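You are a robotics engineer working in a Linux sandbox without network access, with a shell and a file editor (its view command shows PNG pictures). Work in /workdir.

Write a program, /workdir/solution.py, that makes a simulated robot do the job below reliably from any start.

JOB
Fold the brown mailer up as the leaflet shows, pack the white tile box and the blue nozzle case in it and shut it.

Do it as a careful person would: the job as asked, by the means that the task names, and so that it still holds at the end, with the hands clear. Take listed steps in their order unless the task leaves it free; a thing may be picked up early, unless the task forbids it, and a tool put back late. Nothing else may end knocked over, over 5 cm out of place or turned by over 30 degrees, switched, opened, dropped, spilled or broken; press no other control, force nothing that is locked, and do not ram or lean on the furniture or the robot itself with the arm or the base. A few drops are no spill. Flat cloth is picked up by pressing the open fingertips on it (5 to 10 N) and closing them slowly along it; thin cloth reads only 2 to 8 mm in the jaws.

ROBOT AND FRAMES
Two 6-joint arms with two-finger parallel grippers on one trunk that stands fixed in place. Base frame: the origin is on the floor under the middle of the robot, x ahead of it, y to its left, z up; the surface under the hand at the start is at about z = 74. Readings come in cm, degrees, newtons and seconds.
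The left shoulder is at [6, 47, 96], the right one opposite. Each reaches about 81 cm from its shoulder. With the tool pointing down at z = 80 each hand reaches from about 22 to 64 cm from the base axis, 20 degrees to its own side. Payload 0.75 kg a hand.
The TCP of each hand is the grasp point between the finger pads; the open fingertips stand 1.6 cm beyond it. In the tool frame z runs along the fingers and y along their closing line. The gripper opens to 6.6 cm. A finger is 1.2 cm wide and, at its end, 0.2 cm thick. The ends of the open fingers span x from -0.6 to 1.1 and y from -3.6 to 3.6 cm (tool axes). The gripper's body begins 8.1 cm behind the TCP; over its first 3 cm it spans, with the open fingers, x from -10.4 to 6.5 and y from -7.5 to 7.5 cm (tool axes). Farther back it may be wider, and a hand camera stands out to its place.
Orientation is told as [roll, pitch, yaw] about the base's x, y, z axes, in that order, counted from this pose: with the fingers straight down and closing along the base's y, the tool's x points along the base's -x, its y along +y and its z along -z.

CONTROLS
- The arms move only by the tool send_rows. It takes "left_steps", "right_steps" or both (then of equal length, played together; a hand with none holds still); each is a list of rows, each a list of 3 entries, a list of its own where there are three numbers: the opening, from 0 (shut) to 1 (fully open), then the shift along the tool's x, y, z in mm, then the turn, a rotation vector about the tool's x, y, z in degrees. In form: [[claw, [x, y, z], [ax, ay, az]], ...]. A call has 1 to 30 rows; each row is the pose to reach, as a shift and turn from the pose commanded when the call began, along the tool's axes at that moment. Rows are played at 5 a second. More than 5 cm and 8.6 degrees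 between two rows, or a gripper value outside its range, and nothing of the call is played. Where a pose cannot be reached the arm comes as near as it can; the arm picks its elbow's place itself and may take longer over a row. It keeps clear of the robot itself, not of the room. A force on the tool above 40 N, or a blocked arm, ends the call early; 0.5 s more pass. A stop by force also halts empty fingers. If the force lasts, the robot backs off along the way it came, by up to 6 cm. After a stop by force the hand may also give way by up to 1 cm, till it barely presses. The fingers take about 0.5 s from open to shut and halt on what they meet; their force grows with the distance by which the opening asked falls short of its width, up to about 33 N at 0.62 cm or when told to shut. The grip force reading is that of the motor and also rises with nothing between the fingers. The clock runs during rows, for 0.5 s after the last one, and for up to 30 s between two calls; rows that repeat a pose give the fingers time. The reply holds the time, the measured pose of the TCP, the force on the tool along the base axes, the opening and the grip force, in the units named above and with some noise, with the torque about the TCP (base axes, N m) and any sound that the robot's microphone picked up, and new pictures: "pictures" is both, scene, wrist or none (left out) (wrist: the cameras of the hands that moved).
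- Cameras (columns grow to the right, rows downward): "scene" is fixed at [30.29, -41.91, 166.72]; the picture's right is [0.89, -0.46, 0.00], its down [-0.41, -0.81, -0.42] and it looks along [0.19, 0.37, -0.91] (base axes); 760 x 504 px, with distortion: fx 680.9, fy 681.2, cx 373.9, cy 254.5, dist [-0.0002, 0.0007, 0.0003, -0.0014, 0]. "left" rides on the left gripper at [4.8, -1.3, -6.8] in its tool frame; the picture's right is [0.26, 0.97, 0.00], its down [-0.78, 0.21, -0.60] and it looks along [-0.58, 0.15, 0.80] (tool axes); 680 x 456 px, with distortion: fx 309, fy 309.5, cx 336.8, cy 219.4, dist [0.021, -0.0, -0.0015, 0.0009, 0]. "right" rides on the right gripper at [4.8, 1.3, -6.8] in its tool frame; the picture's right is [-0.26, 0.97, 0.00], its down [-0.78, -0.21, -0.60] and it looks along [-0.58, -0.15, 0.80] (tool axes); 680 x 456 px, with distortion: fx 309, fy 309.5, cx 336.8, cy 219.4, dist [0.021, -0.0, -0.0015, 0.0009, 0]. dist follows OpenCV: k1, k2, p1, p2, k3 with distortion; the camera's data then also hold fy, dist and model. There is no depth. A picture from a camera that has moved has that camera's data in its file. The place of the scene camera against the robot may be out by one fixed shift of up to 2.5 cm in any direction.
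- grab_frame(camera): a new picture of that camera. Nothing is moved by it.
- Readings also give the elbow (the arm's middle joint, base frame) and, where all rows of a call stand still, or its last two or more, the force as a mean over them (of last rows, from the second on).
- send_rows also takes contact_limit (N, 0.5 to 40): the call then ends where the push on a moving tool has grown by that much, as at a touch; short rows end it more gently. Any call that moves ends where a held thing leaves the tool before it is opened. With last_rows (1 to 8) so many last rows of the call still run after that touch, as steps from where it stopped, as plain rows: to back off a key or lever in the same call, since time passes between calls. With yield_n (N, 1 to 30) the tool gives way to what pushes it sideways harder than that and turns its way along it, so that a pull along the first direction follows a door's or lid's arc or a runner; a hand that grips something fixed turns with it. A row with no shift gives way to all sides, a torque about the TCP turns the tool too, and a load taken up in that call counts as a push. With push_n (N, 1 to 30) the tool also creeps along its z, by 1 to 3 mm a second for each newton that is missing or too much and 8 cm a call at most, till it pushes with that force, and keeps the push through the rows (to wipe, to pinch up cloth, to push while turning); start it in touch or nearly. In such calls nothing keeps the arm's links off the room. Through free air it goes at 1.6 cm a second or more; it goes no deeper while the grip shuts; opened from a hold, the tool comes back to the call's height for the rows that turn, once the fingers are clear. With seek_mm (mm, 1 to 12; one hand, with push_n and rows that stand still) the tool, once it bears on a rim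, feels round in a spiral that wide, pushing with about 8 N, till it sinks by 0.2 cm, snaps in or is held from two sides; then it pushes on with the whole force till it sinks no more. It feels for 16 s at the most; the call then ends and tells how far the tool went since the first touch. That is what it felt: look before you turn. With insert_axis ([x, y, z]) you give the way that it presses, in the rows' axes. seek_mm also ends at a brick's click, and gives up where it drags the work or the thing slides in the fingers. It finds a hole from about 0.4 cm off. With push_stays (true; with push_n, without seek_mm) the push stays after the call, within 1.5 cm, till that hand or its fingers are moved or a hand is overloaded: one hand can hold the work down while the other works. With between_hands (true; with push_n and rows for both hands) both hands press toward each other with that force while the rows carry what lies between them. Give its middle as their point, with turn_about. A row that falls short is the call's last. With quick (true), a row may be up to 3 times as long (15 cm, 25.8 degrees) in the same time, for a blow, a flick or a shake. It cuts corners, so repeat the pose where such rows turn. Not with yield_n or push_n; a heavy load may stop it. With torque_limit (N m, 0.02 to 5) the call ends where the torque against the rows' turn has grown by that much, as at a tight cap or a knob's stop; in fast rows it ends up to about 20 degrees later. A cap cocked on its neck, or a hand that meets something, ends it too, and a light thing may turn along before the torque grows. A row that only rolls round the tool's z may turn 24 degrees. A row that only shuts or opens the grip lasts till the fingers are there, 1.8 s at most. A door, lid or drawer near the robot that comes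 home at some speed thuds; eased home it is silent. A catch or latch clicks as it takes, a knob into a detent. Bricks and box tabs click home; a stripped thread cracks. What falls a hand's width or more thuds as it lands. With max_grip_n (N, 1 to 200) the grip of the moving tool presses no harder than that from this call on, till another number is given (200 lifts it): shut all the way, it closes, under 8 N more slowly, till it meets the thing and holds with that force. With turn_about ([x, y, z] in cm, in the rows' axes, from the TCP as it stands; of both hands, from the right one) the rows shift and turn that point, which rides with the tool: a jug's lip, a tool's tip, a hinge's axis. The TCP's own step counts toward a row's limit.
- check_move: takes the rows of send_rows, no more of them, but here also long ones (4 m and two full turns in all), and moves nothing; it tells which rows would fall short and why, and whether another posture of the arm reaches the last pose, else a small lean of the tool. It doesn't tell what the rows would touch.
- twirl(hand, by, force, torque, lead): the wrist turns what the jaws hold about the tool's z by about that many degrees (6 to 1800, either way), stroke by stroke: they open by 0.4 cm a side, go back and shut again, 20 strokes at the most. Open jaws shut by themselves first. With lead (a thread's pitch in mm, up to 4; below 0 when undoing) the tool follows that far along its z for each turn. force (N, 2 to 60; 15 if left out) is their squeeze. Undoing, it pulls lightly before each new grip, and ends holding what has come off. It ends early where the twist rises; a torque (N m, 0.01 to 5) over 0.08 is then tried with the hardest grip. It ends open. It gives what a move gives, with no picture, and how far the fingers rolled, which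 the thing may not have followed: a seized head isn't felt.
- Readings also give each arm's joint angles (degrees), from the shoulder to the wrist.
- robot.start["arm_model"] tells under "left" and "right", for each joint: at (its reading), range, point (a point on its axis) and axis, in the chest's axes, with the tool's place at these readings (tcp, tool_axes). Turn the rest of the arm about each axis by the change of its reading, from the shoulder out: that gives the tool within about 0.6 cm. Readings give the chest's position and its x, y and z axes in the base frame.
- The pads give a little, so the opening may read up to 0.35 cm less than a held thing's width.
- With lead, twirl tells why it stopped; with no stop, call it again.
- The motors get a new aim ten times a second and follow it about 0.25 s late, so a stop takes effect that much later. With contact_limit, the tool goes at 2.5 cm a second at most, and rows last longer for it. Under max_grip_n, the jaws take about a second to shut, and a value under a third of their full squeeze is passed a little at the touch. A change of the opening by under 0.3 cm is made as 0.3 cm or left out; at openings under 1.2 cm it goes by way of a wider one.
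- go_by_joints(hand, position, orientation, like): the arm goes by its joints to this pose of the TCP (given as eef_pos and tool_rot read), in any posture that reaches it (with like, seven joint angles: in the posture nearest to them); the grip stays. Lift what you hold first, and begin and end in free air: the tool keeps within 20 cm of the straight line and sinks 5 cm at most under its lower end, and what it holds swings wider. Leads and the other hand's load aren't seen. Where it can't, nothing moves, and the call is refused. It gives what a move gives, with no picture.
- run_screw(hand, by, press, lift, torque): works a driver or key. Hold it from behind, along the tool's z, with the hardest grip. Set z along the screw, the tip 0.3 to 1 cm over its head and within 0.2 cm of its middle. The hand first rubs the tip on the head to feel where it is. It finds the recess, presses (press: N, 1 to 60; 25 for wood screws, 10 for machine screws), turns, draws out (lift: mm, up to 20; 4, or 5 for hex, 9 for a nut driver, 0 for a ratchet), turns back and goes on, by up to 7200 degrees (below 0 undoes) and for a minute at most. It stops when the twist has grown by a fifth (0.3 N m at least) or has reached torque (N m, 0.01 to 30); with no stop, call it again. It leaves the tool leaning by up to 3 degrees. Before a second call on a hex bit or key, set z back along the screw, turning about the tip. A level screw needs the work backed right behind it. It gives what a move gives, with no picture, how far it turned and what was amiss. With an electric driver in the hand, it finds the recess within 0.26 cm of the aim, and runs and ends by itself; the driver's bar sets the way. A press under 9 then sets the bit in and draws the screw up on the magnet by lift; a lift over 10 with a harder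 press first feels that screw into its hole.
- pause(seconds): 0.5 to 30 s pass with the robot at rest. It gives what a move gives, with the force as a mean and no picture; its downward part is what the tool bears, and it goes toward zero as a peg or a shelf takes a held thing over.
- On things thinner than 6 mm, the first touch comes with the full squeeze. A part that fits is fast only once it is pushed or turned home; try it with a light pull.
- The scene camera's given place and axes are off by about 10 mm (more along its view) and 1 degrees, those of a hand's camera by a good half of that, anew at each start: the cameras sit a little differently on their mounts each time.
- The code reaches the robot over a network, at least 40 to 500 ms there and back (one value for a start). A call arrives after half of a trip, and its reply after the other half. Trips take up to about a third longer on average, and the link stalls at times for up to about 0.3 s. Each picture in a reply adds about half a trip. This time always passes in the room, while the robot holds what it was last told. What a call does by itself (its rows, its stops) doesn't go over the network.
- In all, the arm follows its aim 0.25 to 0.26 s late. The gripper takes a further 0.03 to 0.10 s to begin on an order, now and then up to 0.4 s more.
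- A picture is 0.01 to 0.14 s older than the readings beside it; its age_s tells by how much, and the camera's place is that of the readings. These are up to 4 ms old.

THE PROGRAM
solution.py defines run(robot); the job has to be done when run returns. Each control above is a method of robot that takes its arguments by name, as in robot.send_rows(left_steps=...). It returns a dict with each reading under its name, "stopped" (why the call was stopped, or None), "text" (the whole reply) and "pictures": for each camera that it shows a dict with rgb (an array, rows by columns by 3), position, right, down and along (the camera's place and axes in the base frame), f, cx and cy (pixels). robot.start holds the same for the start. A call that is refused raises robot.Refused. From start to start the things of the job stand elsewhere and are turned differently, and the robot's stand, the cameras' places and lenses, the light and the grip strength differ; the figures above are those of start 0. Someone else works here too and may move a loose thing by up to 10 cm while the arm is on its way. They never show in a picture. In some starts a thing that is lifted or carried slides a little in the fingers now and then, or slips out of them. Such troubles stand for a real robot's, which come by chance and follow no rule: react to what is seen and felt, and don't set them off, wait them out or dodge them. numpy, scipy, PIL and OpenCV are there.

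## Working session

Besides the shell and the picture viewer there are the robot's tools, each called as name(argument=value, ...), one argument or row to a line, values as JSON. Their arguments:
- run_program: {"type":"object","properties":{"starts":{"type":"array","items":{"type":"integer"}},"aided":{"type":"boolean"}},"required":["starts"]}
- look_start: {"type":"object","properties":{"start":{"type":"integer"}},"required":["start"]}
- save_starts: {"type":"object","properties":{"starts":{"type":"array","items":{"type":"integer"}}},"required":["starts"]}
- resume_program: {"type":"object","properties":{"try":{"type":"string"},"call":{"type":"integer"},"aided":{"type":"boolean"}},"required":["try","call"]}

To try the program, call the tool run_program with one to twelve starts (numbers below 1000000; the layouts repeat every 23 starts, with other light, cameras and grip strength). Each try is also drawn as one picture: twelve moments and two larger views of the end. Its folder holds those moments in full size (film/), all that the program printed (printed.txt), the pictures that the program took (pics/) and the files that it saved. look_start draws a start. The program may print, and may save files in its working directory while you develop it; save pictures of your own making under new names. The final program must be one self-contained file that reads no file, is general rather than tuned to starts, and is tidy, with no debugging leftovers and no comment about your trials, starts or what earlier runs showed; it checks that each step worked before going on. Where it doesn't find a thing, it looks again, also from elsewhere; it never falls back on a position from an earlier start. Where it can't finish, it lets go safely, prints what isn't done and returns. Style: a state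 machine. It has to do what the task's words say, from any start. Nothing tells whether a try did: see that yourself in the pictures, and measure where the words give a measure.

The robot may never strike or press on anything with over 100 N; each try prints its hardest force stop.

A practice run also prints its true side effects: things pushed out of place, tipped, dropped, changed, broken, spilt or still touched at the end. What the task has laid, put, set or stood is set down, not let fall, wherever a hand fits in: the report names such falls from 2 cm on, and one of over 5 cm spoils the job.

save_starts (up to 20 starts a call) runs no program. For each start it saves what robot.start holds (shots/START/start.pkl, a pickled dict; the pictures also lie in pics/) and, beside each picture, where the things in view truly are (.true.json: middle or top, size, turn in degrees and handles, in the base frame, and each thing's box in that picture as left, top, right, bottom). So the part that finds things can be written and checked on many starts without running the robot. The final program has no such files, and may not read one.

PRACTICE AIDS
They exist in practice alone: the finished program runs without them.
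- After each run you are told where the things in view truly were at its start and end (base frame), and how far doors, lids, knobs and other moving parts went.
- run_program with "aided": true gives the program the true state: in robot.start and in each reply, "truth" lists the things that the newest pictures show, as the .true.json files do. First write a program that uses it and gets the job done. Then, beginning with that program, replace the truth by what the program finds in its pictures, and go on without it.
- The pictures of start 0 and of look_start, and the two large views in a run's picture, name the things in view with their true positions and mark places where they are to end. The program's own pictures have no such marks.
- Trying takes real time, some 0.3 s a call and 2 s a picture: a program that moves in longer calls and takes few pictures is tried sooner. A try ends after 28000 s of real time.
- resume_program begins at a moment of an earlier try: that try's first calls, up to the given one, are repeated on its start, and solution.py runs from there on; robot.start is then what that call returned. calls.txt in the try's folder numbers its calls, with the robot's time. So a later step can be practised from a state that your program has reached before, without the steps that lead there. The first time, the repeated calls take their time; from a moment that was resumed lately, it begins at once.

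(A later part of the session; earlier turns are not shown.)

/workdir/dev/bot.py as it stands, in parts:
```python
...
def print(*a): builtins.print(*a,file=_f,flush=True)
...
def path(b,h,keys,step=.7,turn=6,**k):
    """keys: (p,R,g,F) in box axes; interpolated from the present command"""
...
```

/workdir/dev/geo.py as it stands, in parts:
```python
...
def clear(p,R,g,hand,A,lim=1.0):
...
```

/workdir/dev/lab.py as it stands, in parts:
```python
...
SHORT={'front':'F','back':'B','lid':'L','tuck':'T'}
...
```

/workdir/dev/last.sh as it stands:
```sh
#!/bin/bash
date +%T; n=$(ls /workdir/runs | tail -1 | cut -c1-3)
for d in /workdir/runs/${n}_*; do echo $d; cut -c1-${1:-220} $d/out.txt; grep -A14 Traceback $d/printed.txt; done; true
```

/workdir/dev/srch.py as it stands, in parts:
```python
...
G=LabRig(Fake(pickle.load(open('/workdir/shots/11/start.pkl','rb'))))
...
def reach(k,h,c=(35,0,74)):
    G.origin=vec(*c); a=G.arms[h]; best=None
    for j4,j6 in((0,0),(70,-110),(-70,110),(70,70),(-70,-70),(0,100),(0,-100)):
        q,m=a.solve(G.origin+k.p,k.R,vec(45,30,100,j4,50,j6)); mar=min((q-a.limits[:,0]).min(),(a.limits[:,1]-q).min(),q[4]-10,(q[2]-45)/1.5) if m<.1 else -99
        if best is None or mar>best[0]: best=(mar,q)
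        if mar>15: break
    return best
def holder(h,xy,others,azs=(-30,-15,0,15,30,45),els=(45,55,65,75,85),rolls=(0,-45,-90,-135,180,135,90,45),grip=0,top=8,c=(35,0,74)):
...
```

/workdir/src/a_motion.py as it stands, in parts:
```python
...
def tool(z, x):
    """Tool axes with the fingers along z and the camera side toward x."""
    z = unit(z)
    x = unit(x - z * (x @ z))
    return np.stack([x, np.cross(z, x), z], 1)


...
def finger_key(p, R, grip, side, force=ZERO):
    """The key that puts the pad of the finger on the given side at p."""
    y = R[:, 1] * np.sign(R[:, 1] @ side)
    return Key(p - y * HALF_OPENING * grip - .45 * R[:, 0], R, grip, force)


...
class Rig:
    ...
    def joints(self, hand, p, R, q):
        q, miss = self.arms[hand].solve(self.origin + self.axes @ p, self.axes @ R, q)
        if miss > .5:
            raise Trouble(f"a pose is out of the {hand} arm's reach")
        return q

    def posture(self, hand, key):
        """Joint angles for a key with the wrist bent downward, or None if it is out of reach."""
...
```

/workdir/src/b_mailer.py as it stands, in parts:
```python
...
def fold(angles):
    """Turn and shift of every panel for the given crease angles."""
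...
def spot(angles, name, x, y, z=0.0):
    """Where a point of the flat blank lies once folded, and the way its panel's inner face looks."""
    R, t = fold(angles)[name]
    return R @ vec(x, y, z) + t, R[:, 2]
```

resume_program(
  try="032_start11",
  call=101,
  aided=true,
)

```text
start 11: the program ran to its end; ended at 265 s after 17 calls; force stops 0; side effects: lab mailer right side is still touched; lab mailer right inner is still touched; picture: runs/034_start11/film.png
truly, at the start (base frame, cm): brown mailer middle [32.0, 5.1, 74.1], turned -94.0 degrees; white tile box middle [40.5, 28.8, 74.8], turned -66.0 degrees; brown mailer inside top [32.4, 5.1, 74.3], turned -94.0 degrees; blue nozzle case middle [42.2, -24.0, 74.9], turned -121.0 degrees; brown mailer right inner wall middle [30.8, -13.0, 74.1], turned to -0.0 degrees (shut 90.0, open 0.0); brown mailer right wall top middle [31.0, -9.7, 74.1], turned to -0.0 degrees (shut 90.0, open 0.0); brown mailer left inner wall middle [33.2, 23.1, 74.1], turned to -0.0 degrees (shut 90.0, open 0.0); brown mailer right outer wall middle [31.2, -6.3, 74.1], turned to -0.0 degrees (shut 90.0, open 0.0); brown mailer right back ear middle [38.9, -5.4, 74.1], turned to 0.0 degrees (shut 90.0, open 0.0); brown mailer left wall top middle [33.0, 19.8, 74.1], turned to -0.0 degrees (shut 90.0, open 0.0); brown mailer left back ear middle [40.2, 14.6, 74.1], turned to 0.0 degrees (shut 90.0, open 0.0); brown mailer left outer wall middle [32.8, 16.5, 74.1], turned to -0.0 degrees (shut 90.0, open 0.0); brown mailer right front ear middle [23.8, -4.4, 74.1], turned to -0.0 degrees (shut 90.0, open 0.0); brown mailer left lid wing middle [47.8, 13.5, 74.1], turned to 0.0 degrees (shut 90.0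, open 0.0); brown mailer right lid wing middle [46.5, -5.3, 74.1], turned to 0.0 degrees (shut 90.0, open 0.0); brown mailer back wall middle [39.7, 4.6, 74.1], turned to -0.0 degrees (shut 90.0, open 0.0)
truly, at the end (base frame, cm): brown mailer middle [37.8, 7.4, 76.1], turned -75.0 degrees; white tile box middle [41.5, 29.5, 74.8], turned -58.0 degrees; brown mailer inside top [38.2, 7.5, 76.2], turned -75.0 degrees; blue nozzle case middle [42.4, -23.9, 74.9], turned -121.0 degrees; brown mailer right wall top middle [40.2, -1.5, 80.1], turned to 95.1 degrees (shut 90.0, open 0.0); brown mailer left lid wing middle [46.6, 17.3, 86.2], turned to 0.1 degrees (shut 90.0, open 0.0); brown mailer right inner wall middle [40.0, -0.5, 77.3], turned to 85.4 degrees (shut 90.0, open 0.0); brown mailer right outer wall middle [40.1, -1.1, 77.1], turned to 89.6 degrees (shut 90.0, open 0.0); brown mailer right front ear middle [37.5, -1.5, 77.0], turned to 89.4 degrees (shut 90.0, open 0.0); brown mailer right back ear middle [45.1, 0.5, 77.6], turned to 89.1 degrees (shut 90.0, open 0.0); brown mailer left back ear middle [41.8, 18.1, 80.4], turned to 0.0 degrees (shut 90.0, open 0.0); brown mailer lid middle [49.1, 8.5, 84.1], turned to 12.9 degrees (shut 90.0, open 0.0); brown mailer front wall middle [33.5, 5.5, 79.0], turned to 89.2 degrees (shut 90.0, open 0.0); brown mailer back wall middle [44.5, 8.7, 78.2], turned to 46.1 degrees (shut 90.0, open 0.0); brown mailer tuck flap middle [53.1, 8.1, 90.0], turned to -1.1 degrees (shut 90.0, open 0.0); brown mailer right lid wing middle [51.4, -0.3, 81.9], turned to 1.2 degrees (shut 90.0, open 0.0)
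truly, parts that move: brown mailer right inner wall turns from 90 (shut) to 0 (open) degrees: -0 at the start, -0 to 88.6 on the way, 85.4 at the end; brown mailer right wall top turns from 90 (shut) to 0 (open) degrees: -0 at the start, -0 to 95.7 on the way, 95.1 at the end; brown mailer left inner wall turns from 90 (shut) to 0 (open) degrees: -0 at the start, -0 to 0.1 on the way, 0.1 at the end; brown mailer right outer wall turns from 90 (shut) to 0 (open) degrees: -0 at the start, -0 to 90 on the way, 89.6 at the end; brown mailer right back ear turns from 90 (shut) to 0 (open) degrees: 0 at the start, 0 to 89.5 on the way, 89.1 at the end; brown mailer left wall top turns from 90 (shut) to 0 (open) degrees: -0 at the start, -0 to 0.1 on the way, 0.1 at the end; brown mailer left back ear turns from 90 (shut) to 0 (open) degrees: 0 at the start, 0 to 0 on the way, 0 at the end; brown mailer left outer wall turns from 90 (shut) to 0 (open) degrees: -0 at the start, -0 to 0.8 on the way, 0.2 at the end
```

```bash
cd /workdir; dev/last.sh 200
```

```text
10:55:14
/workdir/runs/034_start11
#104 hold t=237.5 |r[ 0.3 -8.1  4.3] d[-0.2 -0.1 -0.2] F[-2 -1 20] w1.01 |box[38.5, 6.9] 11 B=41 rBE=89 F=89 lFE=-10 rP=93 rI=88 rO=90 rFE=89
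#106 free t=241.3 |l[-5.5  7.3  8.4] d[ 0. -0.  0.] F[ 6 -9 -5] w2.65 |box[38.7, 6.8] 10 t4 B=41 rBE=89 F=89 lFE=-22 rP=96 rI=85 rO=90 rFE=89
#107 a t=246.7 |l[13.8 14.8  8.1] d[ 0.2 -0.2  0.2] F[-8  3  5] w3.28 |box[38.7, 6.8] 10 t5 B=41 rBE=89 F=89 lFE=-22? rP=96 rI=85 rO=90 rFE=89
#108 b t=248.8 |l[13.9  6.   8.1] d[ 0.2 -0.3  0.1] F[-9  4  6] w3.28 |box[38.7, 6.8] 10 t5 B=41 rBE=89 F=89 lFE=-22? rP=96 rI=85 rO=90 rFE=89
#109 43 t=250.0 |l[13.5  6.2  8.2] d[ 0.1 -0.1 -0.1] F[ 10  -4 -11] w1.68 |box[38.7, 6.8] 10 t5 B=41 rBE=89 F=89 lFE=-22? rP=96 rI=85 rO=90 rFE=89
#110 55 t=252.2 |l[11.4  6.3  9.8] d[-0.1  0.  -0.1] F[ 11  -3 -10] w0.97 |box[38.7, 6.8] 10 t7 B=47 rBE=89 F=89 lFE=-22? rP=96 rI=85 rO=90 rFE=89 L=3
#111 70 t=254.3 |l[ 9.3  6.8 11.3] d[ 0.5  0.5 -0.1] F[ 12  -2 -10] w1.01 |box[37.8, 6.9] 16 t11 B=47 rBE=89 F=89 lFE=-22? rP=96 rI=85 rO=90 rFE=89 L=14
#112 82 t=256.3 |l[ 7.1  7.1 11.9] d[ 0.8  0.8 -0.1] F[ 14   0 -10] w1.01 |box[37.3, 7.0] 19 t12 B=47 rBE=89 F=89 lFE=-22? rP=96 rI=85 rO=90 rFE=89 L=32
#113 92 t=258.0 |l[ 5.5  7.7 12.1] d[1.3 1.4 0. ] F[15  1 -2] w1.05 |box[36.4, 6.9] 24 t13 B=47 rBE=89 F=89 lFE=-22? rP=95 rI=85 rO=90 rFE=89 L=34 T=-4
#114 97 t=259.4 |l[ 4.9  7.8 12.2] d[1.7 1.5 0.2] F[16  3 -1] w1.09 |box[36.1, 6.9] 26 t14 B=47 rBE=90 F=89 lFE=-22? rP=95 rI=85 rO=90 rFE=90 L=36 lW=-2 T=-6
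#116 off t=263.3 |l[10.7  6.2 10.6] d[ 0.  -0.1  0.1] F[-9  3  4] w6.59 |box[37.8, 7.4] 15 t14 B=46 rBE=89 F=89 lFE=-22? rP=95 rI=85 rO=90 rFE=89 L=13
```

```bash
cd /workdir; cat > /tmp/s2.py <<'EOF'
import sys; sys.path.insert(0,'/workdir/dev')
from srch import *
h='right'; c=(34,0,74); R=aim(h,0,72,-90)
print('flap'); O=[(finger_key(spot({'right inner':t},'right inner',2.4,-21.05)[0],R,.6,-EY),{'right inner':t}) for t in(0,65)]
holder('left',(1,-11),O,top=3,c=c,azs=(-15,0,15),els=(40,45,55),rolls=(0,-90,180))
print('wing'); O=[(finger_key(spot({'right wing':t},'right wing',16,-12.3)[0],R,.6,-EY),{'right wing':t,'left inner':30}) for t in(0,65)]
print(reach(O[0][0],h,c)); holder('left',(14,0),O,top=3,c=c,azs=(-15,0,15),els=(45,55,65),rolls=(0,-90,180))
print('arc'); O=[]; q=None; G.origin=vec(*c)
for th,lam,ph in((0,0,42),(20,20,38),(45,45,28),(72,72,15),(100,72,12),(130,72,12),(165,72,15)):
    A={'back':th,'lid':lam-th,'right wing':ph,'right inner':30,'left inner':30}; p,n=spot(A,'right wing',16,-8.2,.14); Q=fold(A)['right wing'][0]; k=Key(p,tool(Q[:,1],-Q[:,0]),0.04)
    q=G.posture(h,k) if q is None else G.joints(h,k.p,k.R,q); O.append((k,A)); print(th,p,q.round(0),geo.fmt({a:v for a,v in geo.clear(*k[:3],h,{SHORT[a]:v for a,v in A.items()},1.5).items() if not a.startswith('tip') and not a.endswith('rW')}))
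holder('left',(-2.8,3),O[3:],top=6,c=c,azs=(-45,-30,-15,0),els=(40,45,55,65),rolls=(0,-45,-90,45,90,180))
print('front'); B={'back':87,'lid':-45,'right back ear':-37,'left back ear':-37,'right inner':30,'left inner':30}
R=rot([0,-10,0])@aim(h,0,70,0); O=[(finger_key(spot({'front':t},'front',-4.64-r,-4)[0],R,g,-EX),{**B,'front':t}) for t,r,g in((0,6.06,1),(55,6.06,1),(100,5,.3))]
holder('left',(-.5,.5),O,top=5,c=(37,0,74),azs=(-30,-15,0,15),els=(45,55,65,75))
EOF
time python3 /tmp/s2.py 2>&1 | sed 's/np.float64//g'
```

```text
flap
1.8 0 45 -90 4.1 ((1.8), 'rail/table') 15 [56. 55. 73. 64. 26.  3.]
1.2 0 40 0 2.7 ((1.2), 'cam/table') 15 [  55.   55.   76.   80.   26. -103.]
1.19 15 45 -90 3.2 ((1.8), 'rail/table') 10 [53. 60. 62. 57. 42. -1.]
wing
((14.553011379919951), array([33.95, 52.19, 66.83, 18.94, 52.29, 23.38]))
2.07 -15 55 -90 4.4 (3, '') 17 [42. 53. 71. 38. 30. 28.]
2.07 -15 55 180 4.9 (3, '') 17 [ 42.  53.  71.  38.  30. 118.]
1.94 -15 45 0 3.4 ((2.0), 'cam/table') 15 [ 40.  52.  79.  69.  25. -93.]
arc
0 [16.   -7.94  0.81] [ 28.  53.  80.  68.  45. -22.] f-/table=1.1
20 [15.1  -7.99  4.6 ] [ 30.  43.  96.  96.  36. -62.] 
45 [12.34 -8.08  8.5 ] [  31.   39.  111.  129.   49. -114.] 
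72 [ 7.9  -8.17 11.02] [  30.   41.  117.  131.   70. -146.] 
100 [ 5.   -8.18 11.21] [  32.   40.  121.  131.   74. -148.] 
130 [ 2.14 -8.18  9.88] [  34.   42.  125.  134.   77. -153.] 
165 [ 0.11 -8.17  6.79] [  38.   46.  127.  142.   81. -159.] rail/rI=-0.9 cam/table=1.4 cam/rI=-0.2 body/rI=0.9
0.7 -45 65 0 inf ((0.7), 'mount/T') 9 [ 63.  36. 103. -25.  19.  40.]
0.5 -45 65 90 inf ((0.5), 'f+/L') 8 [ 63.  36. 103. -25.  18. -49.]
0.4 -45 65 180 inf ((0.4), 'cam/L') 8 [  63.   36.  103.  -25.   18. -139.]
front
real	0m11.520s
user	0m11.259s
sys	0m0.164s
```

```bash
cd /workdir; ls; ls src dev; wc -l src/* dev/*.py solution.py
```

```text
dev
pics
runs
shots
solution.py
src
start0
dev:
__pycache__
base0.py
bot.py
cal1.py
cal11.pkl
cal2.py
cal3.py
chk.py
dims.py
dry.py
flat.py
fr1.py
fr2.py
fr3.py
geo.py
go.sh
hull.py
kin.py
lab.py
last.sh
lock
mont.py
rect.py
srch.py

src:
a_motion.py
b_mailer.py
  289 src/a_motion.py
   58 src/b_mailer.py
   19 dev/base0.py
  214 dev/bot.py
   25 dev/cal1.py
   29 dev/cal2.py
   21 dev/cal3.py
   15 dev/chk.py
   24 dev/dims.py
    4 dev/dry.py
   55 dev/flat.py
   21 dev/fr1.py
   26 dev/fr2.py
   32 dev/fr3.py
   80 dev/geo.py
   16 dev/hull.py
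   34 dev/kin.py
   72 dev/lab.py
   12 dev/mont.py
   18 dev/rect.py
   28 dev/srch.py
   36 solution.py
 1128 total
```

```bash
cd /workdir; cat src/a_motion.py; cat src/b_mailer.py
```

```text
import cv2
import numpy as np
from collections import namedtuple
from scipy.optimize import least_squares
from scipy.spatial import cKDTree
from scipy.spatial.transform import Rotation

# Units are cm, degrees and newtons throughout.
EX, EY, EZ = np.eye(3)
ZERO = np.zeros(3)
SIDE = {"left": 1, "right": -1}
OTHER = {"left": "right", "right": "left"}


class Trouble(Exception):
    """A step cannot be finished."""


# ---------------------------------------------------------------- geometry

def sin(a):
    return np.sin(np.radians(a))


def cos(a):
    return np.cos(np.radians(a))


def vec(*v):
    return np.array(v, float)


def norm(v):
    return float(np.linalg.norm(v))


def unit(v):
    return np.asarray(v, float) / norm(v)


def rot(v):
    """Rotation matrix of a rotation vector."""
    return cv2.Rodrigues(np.radians(np.asarray(v, float)))[0]


def rotvec(R):
    return Rotation.from_matrix(R).as_rotvec(degrees=True)


def tool(z, x):
    """Tool axes with the fingers along z and the camera side toward x."""
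    z = unit(z)
    x = unit(x - z * (x @ z))
    return np.stack([x, np.cross(z, x), z], 1)


def aim(hand, azimuth, elevation, roll):
    """Tool axes for a hand that reaches in from its own side of the mailer.

    Azimuth swings the wrist toward the lid. At roll 0 the camera hangs below
    the fingers, at -90 it faces the robot, at 180 it is on top."""
    s = SIDE[hand]
    flat = vec(sin(azimuth), s * cos(azimuth), 0)
    below = flat * sin(elevation) - EZ * cos(elevation)
    across = vec(cos(azimuth), -s * sin(azimuth), 0)
    return tool(-flat * cos(elevation) - EZ * sin(elevation), below * cos(roll) + across * sin(roll))


# -------------------------------------------------------------------- arms

# A goal for a hand in the mailer's frame: the point midway between the
# fingertips, the tool's axes, the opening and the force that it is to exert.
Key = namedtuple("Key", "p R grip force", defaults=[ZERO])

TIP = 1.6
HALF_OPENING = 3.3
JOINTS = [0, 1, 3, 4, 5, 6]
JOINT_STIFFNESS = vec(.75, 4, 4, .175, .65, .175)
JOINT_LAG = vec(.18, .75, .5, .1, .3, .25)
JOINT_SAG = vec(0, .45, -.1, 0, .1, 0)


def finger_key(p, R, grip, side, force=ZERO):
    """The key that puts the pad of the finger on the given side at p."""
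    y = R[:, 1] * np.sign(R[:, 1] @ side)
    return Key(p - y * HALF_OPENING * grip - .45 * R[:, 0], R, grip, force)


class Arm:
    """Kinematics of one arm, its calibration and what it has been told."""

    def __init__(self, name, start):
        model = start["arm_model"][name]
        chest = vec(0, 0, round(start["chest position"][2]))
        self.name = name
        self.zero = np.array(model["at"])[JOINTS]
        self.limits = np.array(model["range"])[JOINTS]
        self.points = np.array(model["point"])[JOINTS] + chest
        self.axes = np.array([unit(a) for a in np.array(model["axis"])[JOINTS]])
        self.tcp = np.array(model["tcp"]) + chest
        self.tcp_axes = Rotation.from_matrix(np.array(model["tool_axes"]).T).as_matrix()
        self.shoulder = vec(6, 47 * SIDE[name], chest[2])
        # Joint offsets, camera shift and turn, shoulder shift and turn.
        self.errors = np.zeros(18)
        self.grip = 1.0
        self.lagging = np.zeros(6)
        self.sag = JOINT_SAG.copy()
        self.read(start)
        self.reset()

    def chain(self, q):
        R, t, points, axes = np.eye(3), ZERO, [], []
        for point, axis, angle in zip(self.points, self.axes, q - self.zero):
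            points.append(R @ point + t)
            axes.append(R @ axis)
            Q = rot(axis * angle)
            t, R = t + R @ (point - Q @ point), R @ Q
        return R @ self.tcp + t, R @ self.tcp_axes, np.array(points), np.array(axes)

    def invert(self, p, R, q):
        """Joint angles near q for a pose as the motors read it, and what is left over."""
        weight = vec(1, 1, 1, .3, .3, .3)
        for _ in range(40):
            p_now, R_now, points, axes = self.chain(q)
            miss = np.r_[p - p_now, rotvec(R @ R_now.T)] * weight
            if norm(miss) < .005:
                break
            J = np.vstack([np.radians(np.cross(axes, p_now - points)).T, axes.T]) * weight[:, None]
            dq = np.linalg.solve(J.T @ J + 1e-4 * np.eye(6), J.T @ miss)
            q = np.clip(q + dq * min(1, 15 / np.abs(dq).max()), *self.limits.T)
        return q, norm(miss)

    def true_tcp(self, q, errors=None):
        e = self.errors if errors is None else errors
        p, R = self.chain(q + e[:6])[:2]
        B = rot(e[15:])
        return B @ (p - self.shoulder) + self.shoulder + e[12:15], B @ R

    def tip(self, q):
        p, R = self.true_tcp(q)
        return p + TIP * R[:, 2], R

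    def solve(self, tip, R, q):
        e = self.errors
        B = rot(e[15:])
        p = B.T @ (tip - TIP * R[:, 2] - self.shoulder - e[12:15]) + self.shoulder
        q, miss = self.invert(p, B.T @ R, q + e[:6])
        return q - e[:6], miss

    def read(self, reply):
        R = Rotation.from_euler("xyz", reply[self.name + "_tool_rot"], degrees=True).as_matrix()
        q = np.array(reply[self.name + "_joint angles"])[JOINTS]
        self.measured = self.invert(np.array(reply[self.name + "_eef_pos"]), R * [-1, 1, -1], q)[0]
        self.width = reply[self.name + "_gripper_width"]

    def reset(self):
        """After a stop the robot takes the pose where it stands as the commanded one."""
        self.goal = self.measured.copy()
        self.force = ZERO
        self.command = self.chain(self.goal)[:2]

    def lead(self, q, force):
        """The pose to command so that the soft joints stand at q and exert this force."""
        self.lagging = np.clip(self.lagging + (q - self.goal) / .25, -1, 1)
        self.goal, self.force = q, force
        p, R, points, axes = self.chain(q)
        torque = np.cross(axes, p + TIP * R[:, 2] - points) @ force / 100
        return self.chain(q + JOINT_LAG * self.lagging - self.sag + torque / JOINT_STIFFNESS)[:2]


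class Rig:
    """Moves both hands through keys that are given in the mailer's frame."""

    def __init__(self, robot):
        self.robot = robot
        self.arms = {name: Arm(name, robot.start) for name in SIDE}
        self.origin, self.axes = vec(35, 0, 74), np.eye(3)

    def call(self, control, **arguments):
        reply = getattr(self.robot, control)(**arguments)
        if "left_eef_pos" in reply:
            for arm in self.arms.values():
                arm.read(reply)
        return reply

    def local(self, p, R):
        return self.axes.T @ (p - self.origin), self.axes.T @ R

    def key(self, hand):
        """What the hand was last told."""
        arm = self.arms[hand]
        return Key(*self.local(*arm.tip(arm.goal)), arm.grip, self.axes.T @ arm.force)

    def at(self, hand):
        """Where the fingertips have got to."""
        arm = self.arms[hand]
        return self.local(*arm.tip(arm.measured))[0]

    def lag(self, hand):
        return self.key(hand).p - self.at(hand)

    def joints(self, hand, p, R, q):
        q, miss = self.arms[hand].solve(self.origin + self.axes @ p, self.axes @ R, q)
        if miss > .5:
            raise Trouble(f"a pose is out of the {hand} arm's reach")
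        return q

    def posture(self, hand, key):
        """Joint angles for a key with the wrist bent downward, or None if it is out of reach."""
        arm = self.arms[hand]
        for forearm, roll in ((0, 0), (70, -110), (-70, 110), (40, 110), (-40, -110)):
            q, miss = arm.solve(self.origin + self.axes @ key.p, self.axes @ key.R, vec(45, 35, 95, forearm, 50, roll))
            if miss < .1 and q[4] > 0 and q[2] > 25:
                return q
        return None

    def travel(self, paths, **options):
        """Move through free air by the joints; each hand goes through its keys at its own pace."""
        plan = {}
        for hand, keys in paths.items():
            arm, plan[hand] = self.arms[hand], []
            q = arm.goal
            for key in keys:
                end = self.posture(hand, key)
                if end is None:
                    raise Trouble(f"a pose is out of the {hand} arm's reach")
                way = [arm.tip(q + (end - q) * u) for u in np.linspace(0, 1, 9)]
                count = int(np.ceil(8 * max(max(norm(b[0] - a[0]) / 3.8, norm(rotvec(a[1].T @ b[1])) / 7.8, .1)
                                            for a, b in zip(way, way[1:]))))
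                plan[hand] += [(q + (end - q) * u, key.grip, ZERO) for u in np.arange(1, count + 1) / count]
                q = end
        count = max(map(len, plan.values()))
        return self.play({hand: rows + rows[-1:] * (count - len(rows)) for hand, rows in plan.items()}, **options)

    def go(self, paths, step=.7, turn=6.5, dwell=0, **options):
        """Play each hand's keys in straight lines; keys of the same index are reached together."""
        last = {hand: self.key(hand) for hand in paths}
        plan = {hand: [] for hand in paths}
        for i in range(max(map(len, paths.values()))):
            goal = {hand: keys[min(i, len(keys) - 1)] for hand, keys in paths.items()}
            count = int(np.ceil(max(max(1, norm(goal[h].p - a.p) / step, norm(rotvec(a.R.T @ goal[h].R)) / turn,
                                        norm((goal[h].force - a.force) * [1, 1, .3]) / 2) for h, a in last.items())))
            for hand, a in last.items():
                b = goal[hand]
                q = plan[hand][-1][0] if plan[hand] else self.arms[hand].goal
                swing = rotvec(a.R.T @ b.R)
                for u in np.arange(1, count + 1) / count:
                    q = self.joints(hand, a.p + (b.p - a.p) * u, a.R @ rot(swing * u), q)
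                    plan[hand].append((q, a.grip + (b.grip - a.grip) * u, a.force + (b.force - a.force) * u))
            last = goal
        return self.play({hand: rows + rows[-1:] * dwell for hand, rows in plan.items()}, **options)

    def play(self, plan, **options):
        """Send rows of joint goals, opening and force. Tells whether all were played."""
        poses = {hand: [(*self.arms[hand].command, self.arms[hand].grip)] for hand in plan}
        for rows in zip(*plan.values()):
            ends = {h: (*self.arms[h].lead(q, self.axes @ force), grip) for h, (q, grip, force) in zip(plan, rows)}
            moves = {h: (p - poses[h][-1][0], rotvec(poses[h][-1][1].T @ R)) for h, (p, R, _) in ends.items()}
            count = int(np.ceil(max(max(1, norm(d) / 4.8, norm(w) / 8.3) for d, w in moves.values())))
            for hand, (d, w) in moves.items():
                p, R, _ = poses[hand][-1]
                poses[hand] += [(p + d * u, R @ rot(w * u), ends[hand][2]) for u in np.arange(1, count + 1) / count]
        for i in range(0, len(next(iter(poses.values()))) - 1, 30):
            steps = {}
            for hand, track in poses.items():
                (p0, R0, _), *batch = track[i:i + 31]
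                steps[hand + "_steps"] = [[float(np.clip(grip, 0, 1)), (10 * R0.T @ (p - p0)).tolist(),
                                           rotvec(R0.T @ R).tolist()] for p, R, grip in batch]
                self.arms[hand].command, self.arms[hand].grip = batch[-1][:2], batch[-1][2]
            reply = self.call("send_rows", **steps, **options)
            short = [hand for hand in SIDE if hand + " hand out of reach" in reply["text"]]
            for hand in SIDE if reply["stopped"] else short:
                self.arms[hand].reset()
            if reply["stopped"] or short:
                return False
        return True

    def settle(self, *hands, tolerance=.12):
        """In free air, trim the joints' commands until the fingertips are at their goal."""
        for _ in range(3):
            off = [hand for hand in hands if norm(self.lag(hand)) > tolerance]
            if not off:
                return
            for arm in map(self.arms.get, off):
                miss = arm.goal - arm.measured
                miss[np.abs(miss) < .06] = 0
                arm.sag = arm.sag - miss * np.where(np.sign(miss) * arm.lagging > .9, .8, .3)
                arm.lagging = np.where(miss != 0, np.sign(miss), arm.lagging)
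            self.play({hand: [(self.arms[hand].goal, self.arms[hand].grip, ZERO)] * 2 for hand in off})


# ------------------------------------------------------------------ mailer
# The mailer's frame has its origin on the table under the middle of the base,
# x toward the lid, y to the left. Outlines are those of the flat blank.

CARD = .28
Panel = namedtuple("Panel", "parent hinge out outline")


def arc(x, y, radius, start, end, count):
    return [(x + radius * cos(a), y + radius * sin(a)) for a in np.linspace(start, end, count)]


def mirrored(half):
    return half + [(x, -y) for x, y in half[::-1]]


def lay_out_panels():
    panels = {
        "base": Panel(None, ZERO, EX, mirrored([(-4.64, 8.33), (4.64, 8.33)])),
        "front": Panel("base", -4.64 * EX, -EX, mirrored(arc(-10.7, 0, 1.1, 15, 90, 4) + [(-10.7, 8), (-4.64, 8)])),
        "back": Panel("base", 4.64 * EX, EX, mirrored([(4.64, 8), (10.75, 8)])),
        "lid": Panel("back", 10.75 * EX, EX, mirrored([(10.75, 7.2), (19.7, 7.2)])),
        "tuck": Panel("lid", 19.7 * EX, EX, mirrored([(19.7, 6.7)] + arc(22.9, 4.4, 2.3, 90, 0, 5))),
    }
    ear = [(4.95, 8), (10.55, 8), (10.45, 9.7), (8.9, 12.2), (5.3, 12.2), (4.95, 11.9)]
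    wing = [(10.95, 7.2), (11.6, 9.2), (13, 11), (14.9, 12.3), (17.2, 12.3), (19.1, 7.2)]
    for side, s in SIDE.items():
        for name, parent, outline in (
                ("front ear", "front", [(-x, y) for x, y in ear]),
                ("back ear", "back", ear),
                ("wing", "lid", wing),
                ("outer", "base", [(-4.78, 8.33), (4.78, 8.33), (4.78, 14.43), (-4.78, 14.43)]),
                ("top", side + " outer", [(-4.38, 14.43), (4.38, 14.43), (4.38, 15.1), (-4.38, 15.1)]),
                ("inner", side + " top", [(-4.35, 15.1), (4.35, 15.1), (4.05, 21.05), (-4.05, 21.05)])):
            panels[f"{side} {name}"] = Panel(parent, s * outline[0][1] * EY, s * EY, [(x, s * y) for x, y in outline])
    return panels


PANELS = lay_out_panels()


def fold(angles):
    """Turn and shift of every panel for the given crease angles."""
    poses = {"base": (np.eye(3), ZERO)}
    for name, panel in list(PANELS.items())[1:]:
        R, t = poses[panel.parent]
        Q = rot(np.cross(panel.out, EZ) * angles.get(name, 0))
        hinge = panel.hinge + EZ * CARD / 2
        poses[name] = R @ Q, t + R @ (hinge - Q @ hinge)
    return poses


def spot(angles, name, x, y, z=0.0):
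    """Where a point of the flat blank lies once folded, and the way its panel's inner face looks."""
    R, t = fold(angles)[name]
    return R @ vec(x, y, z) + t, R[:, 2]
```

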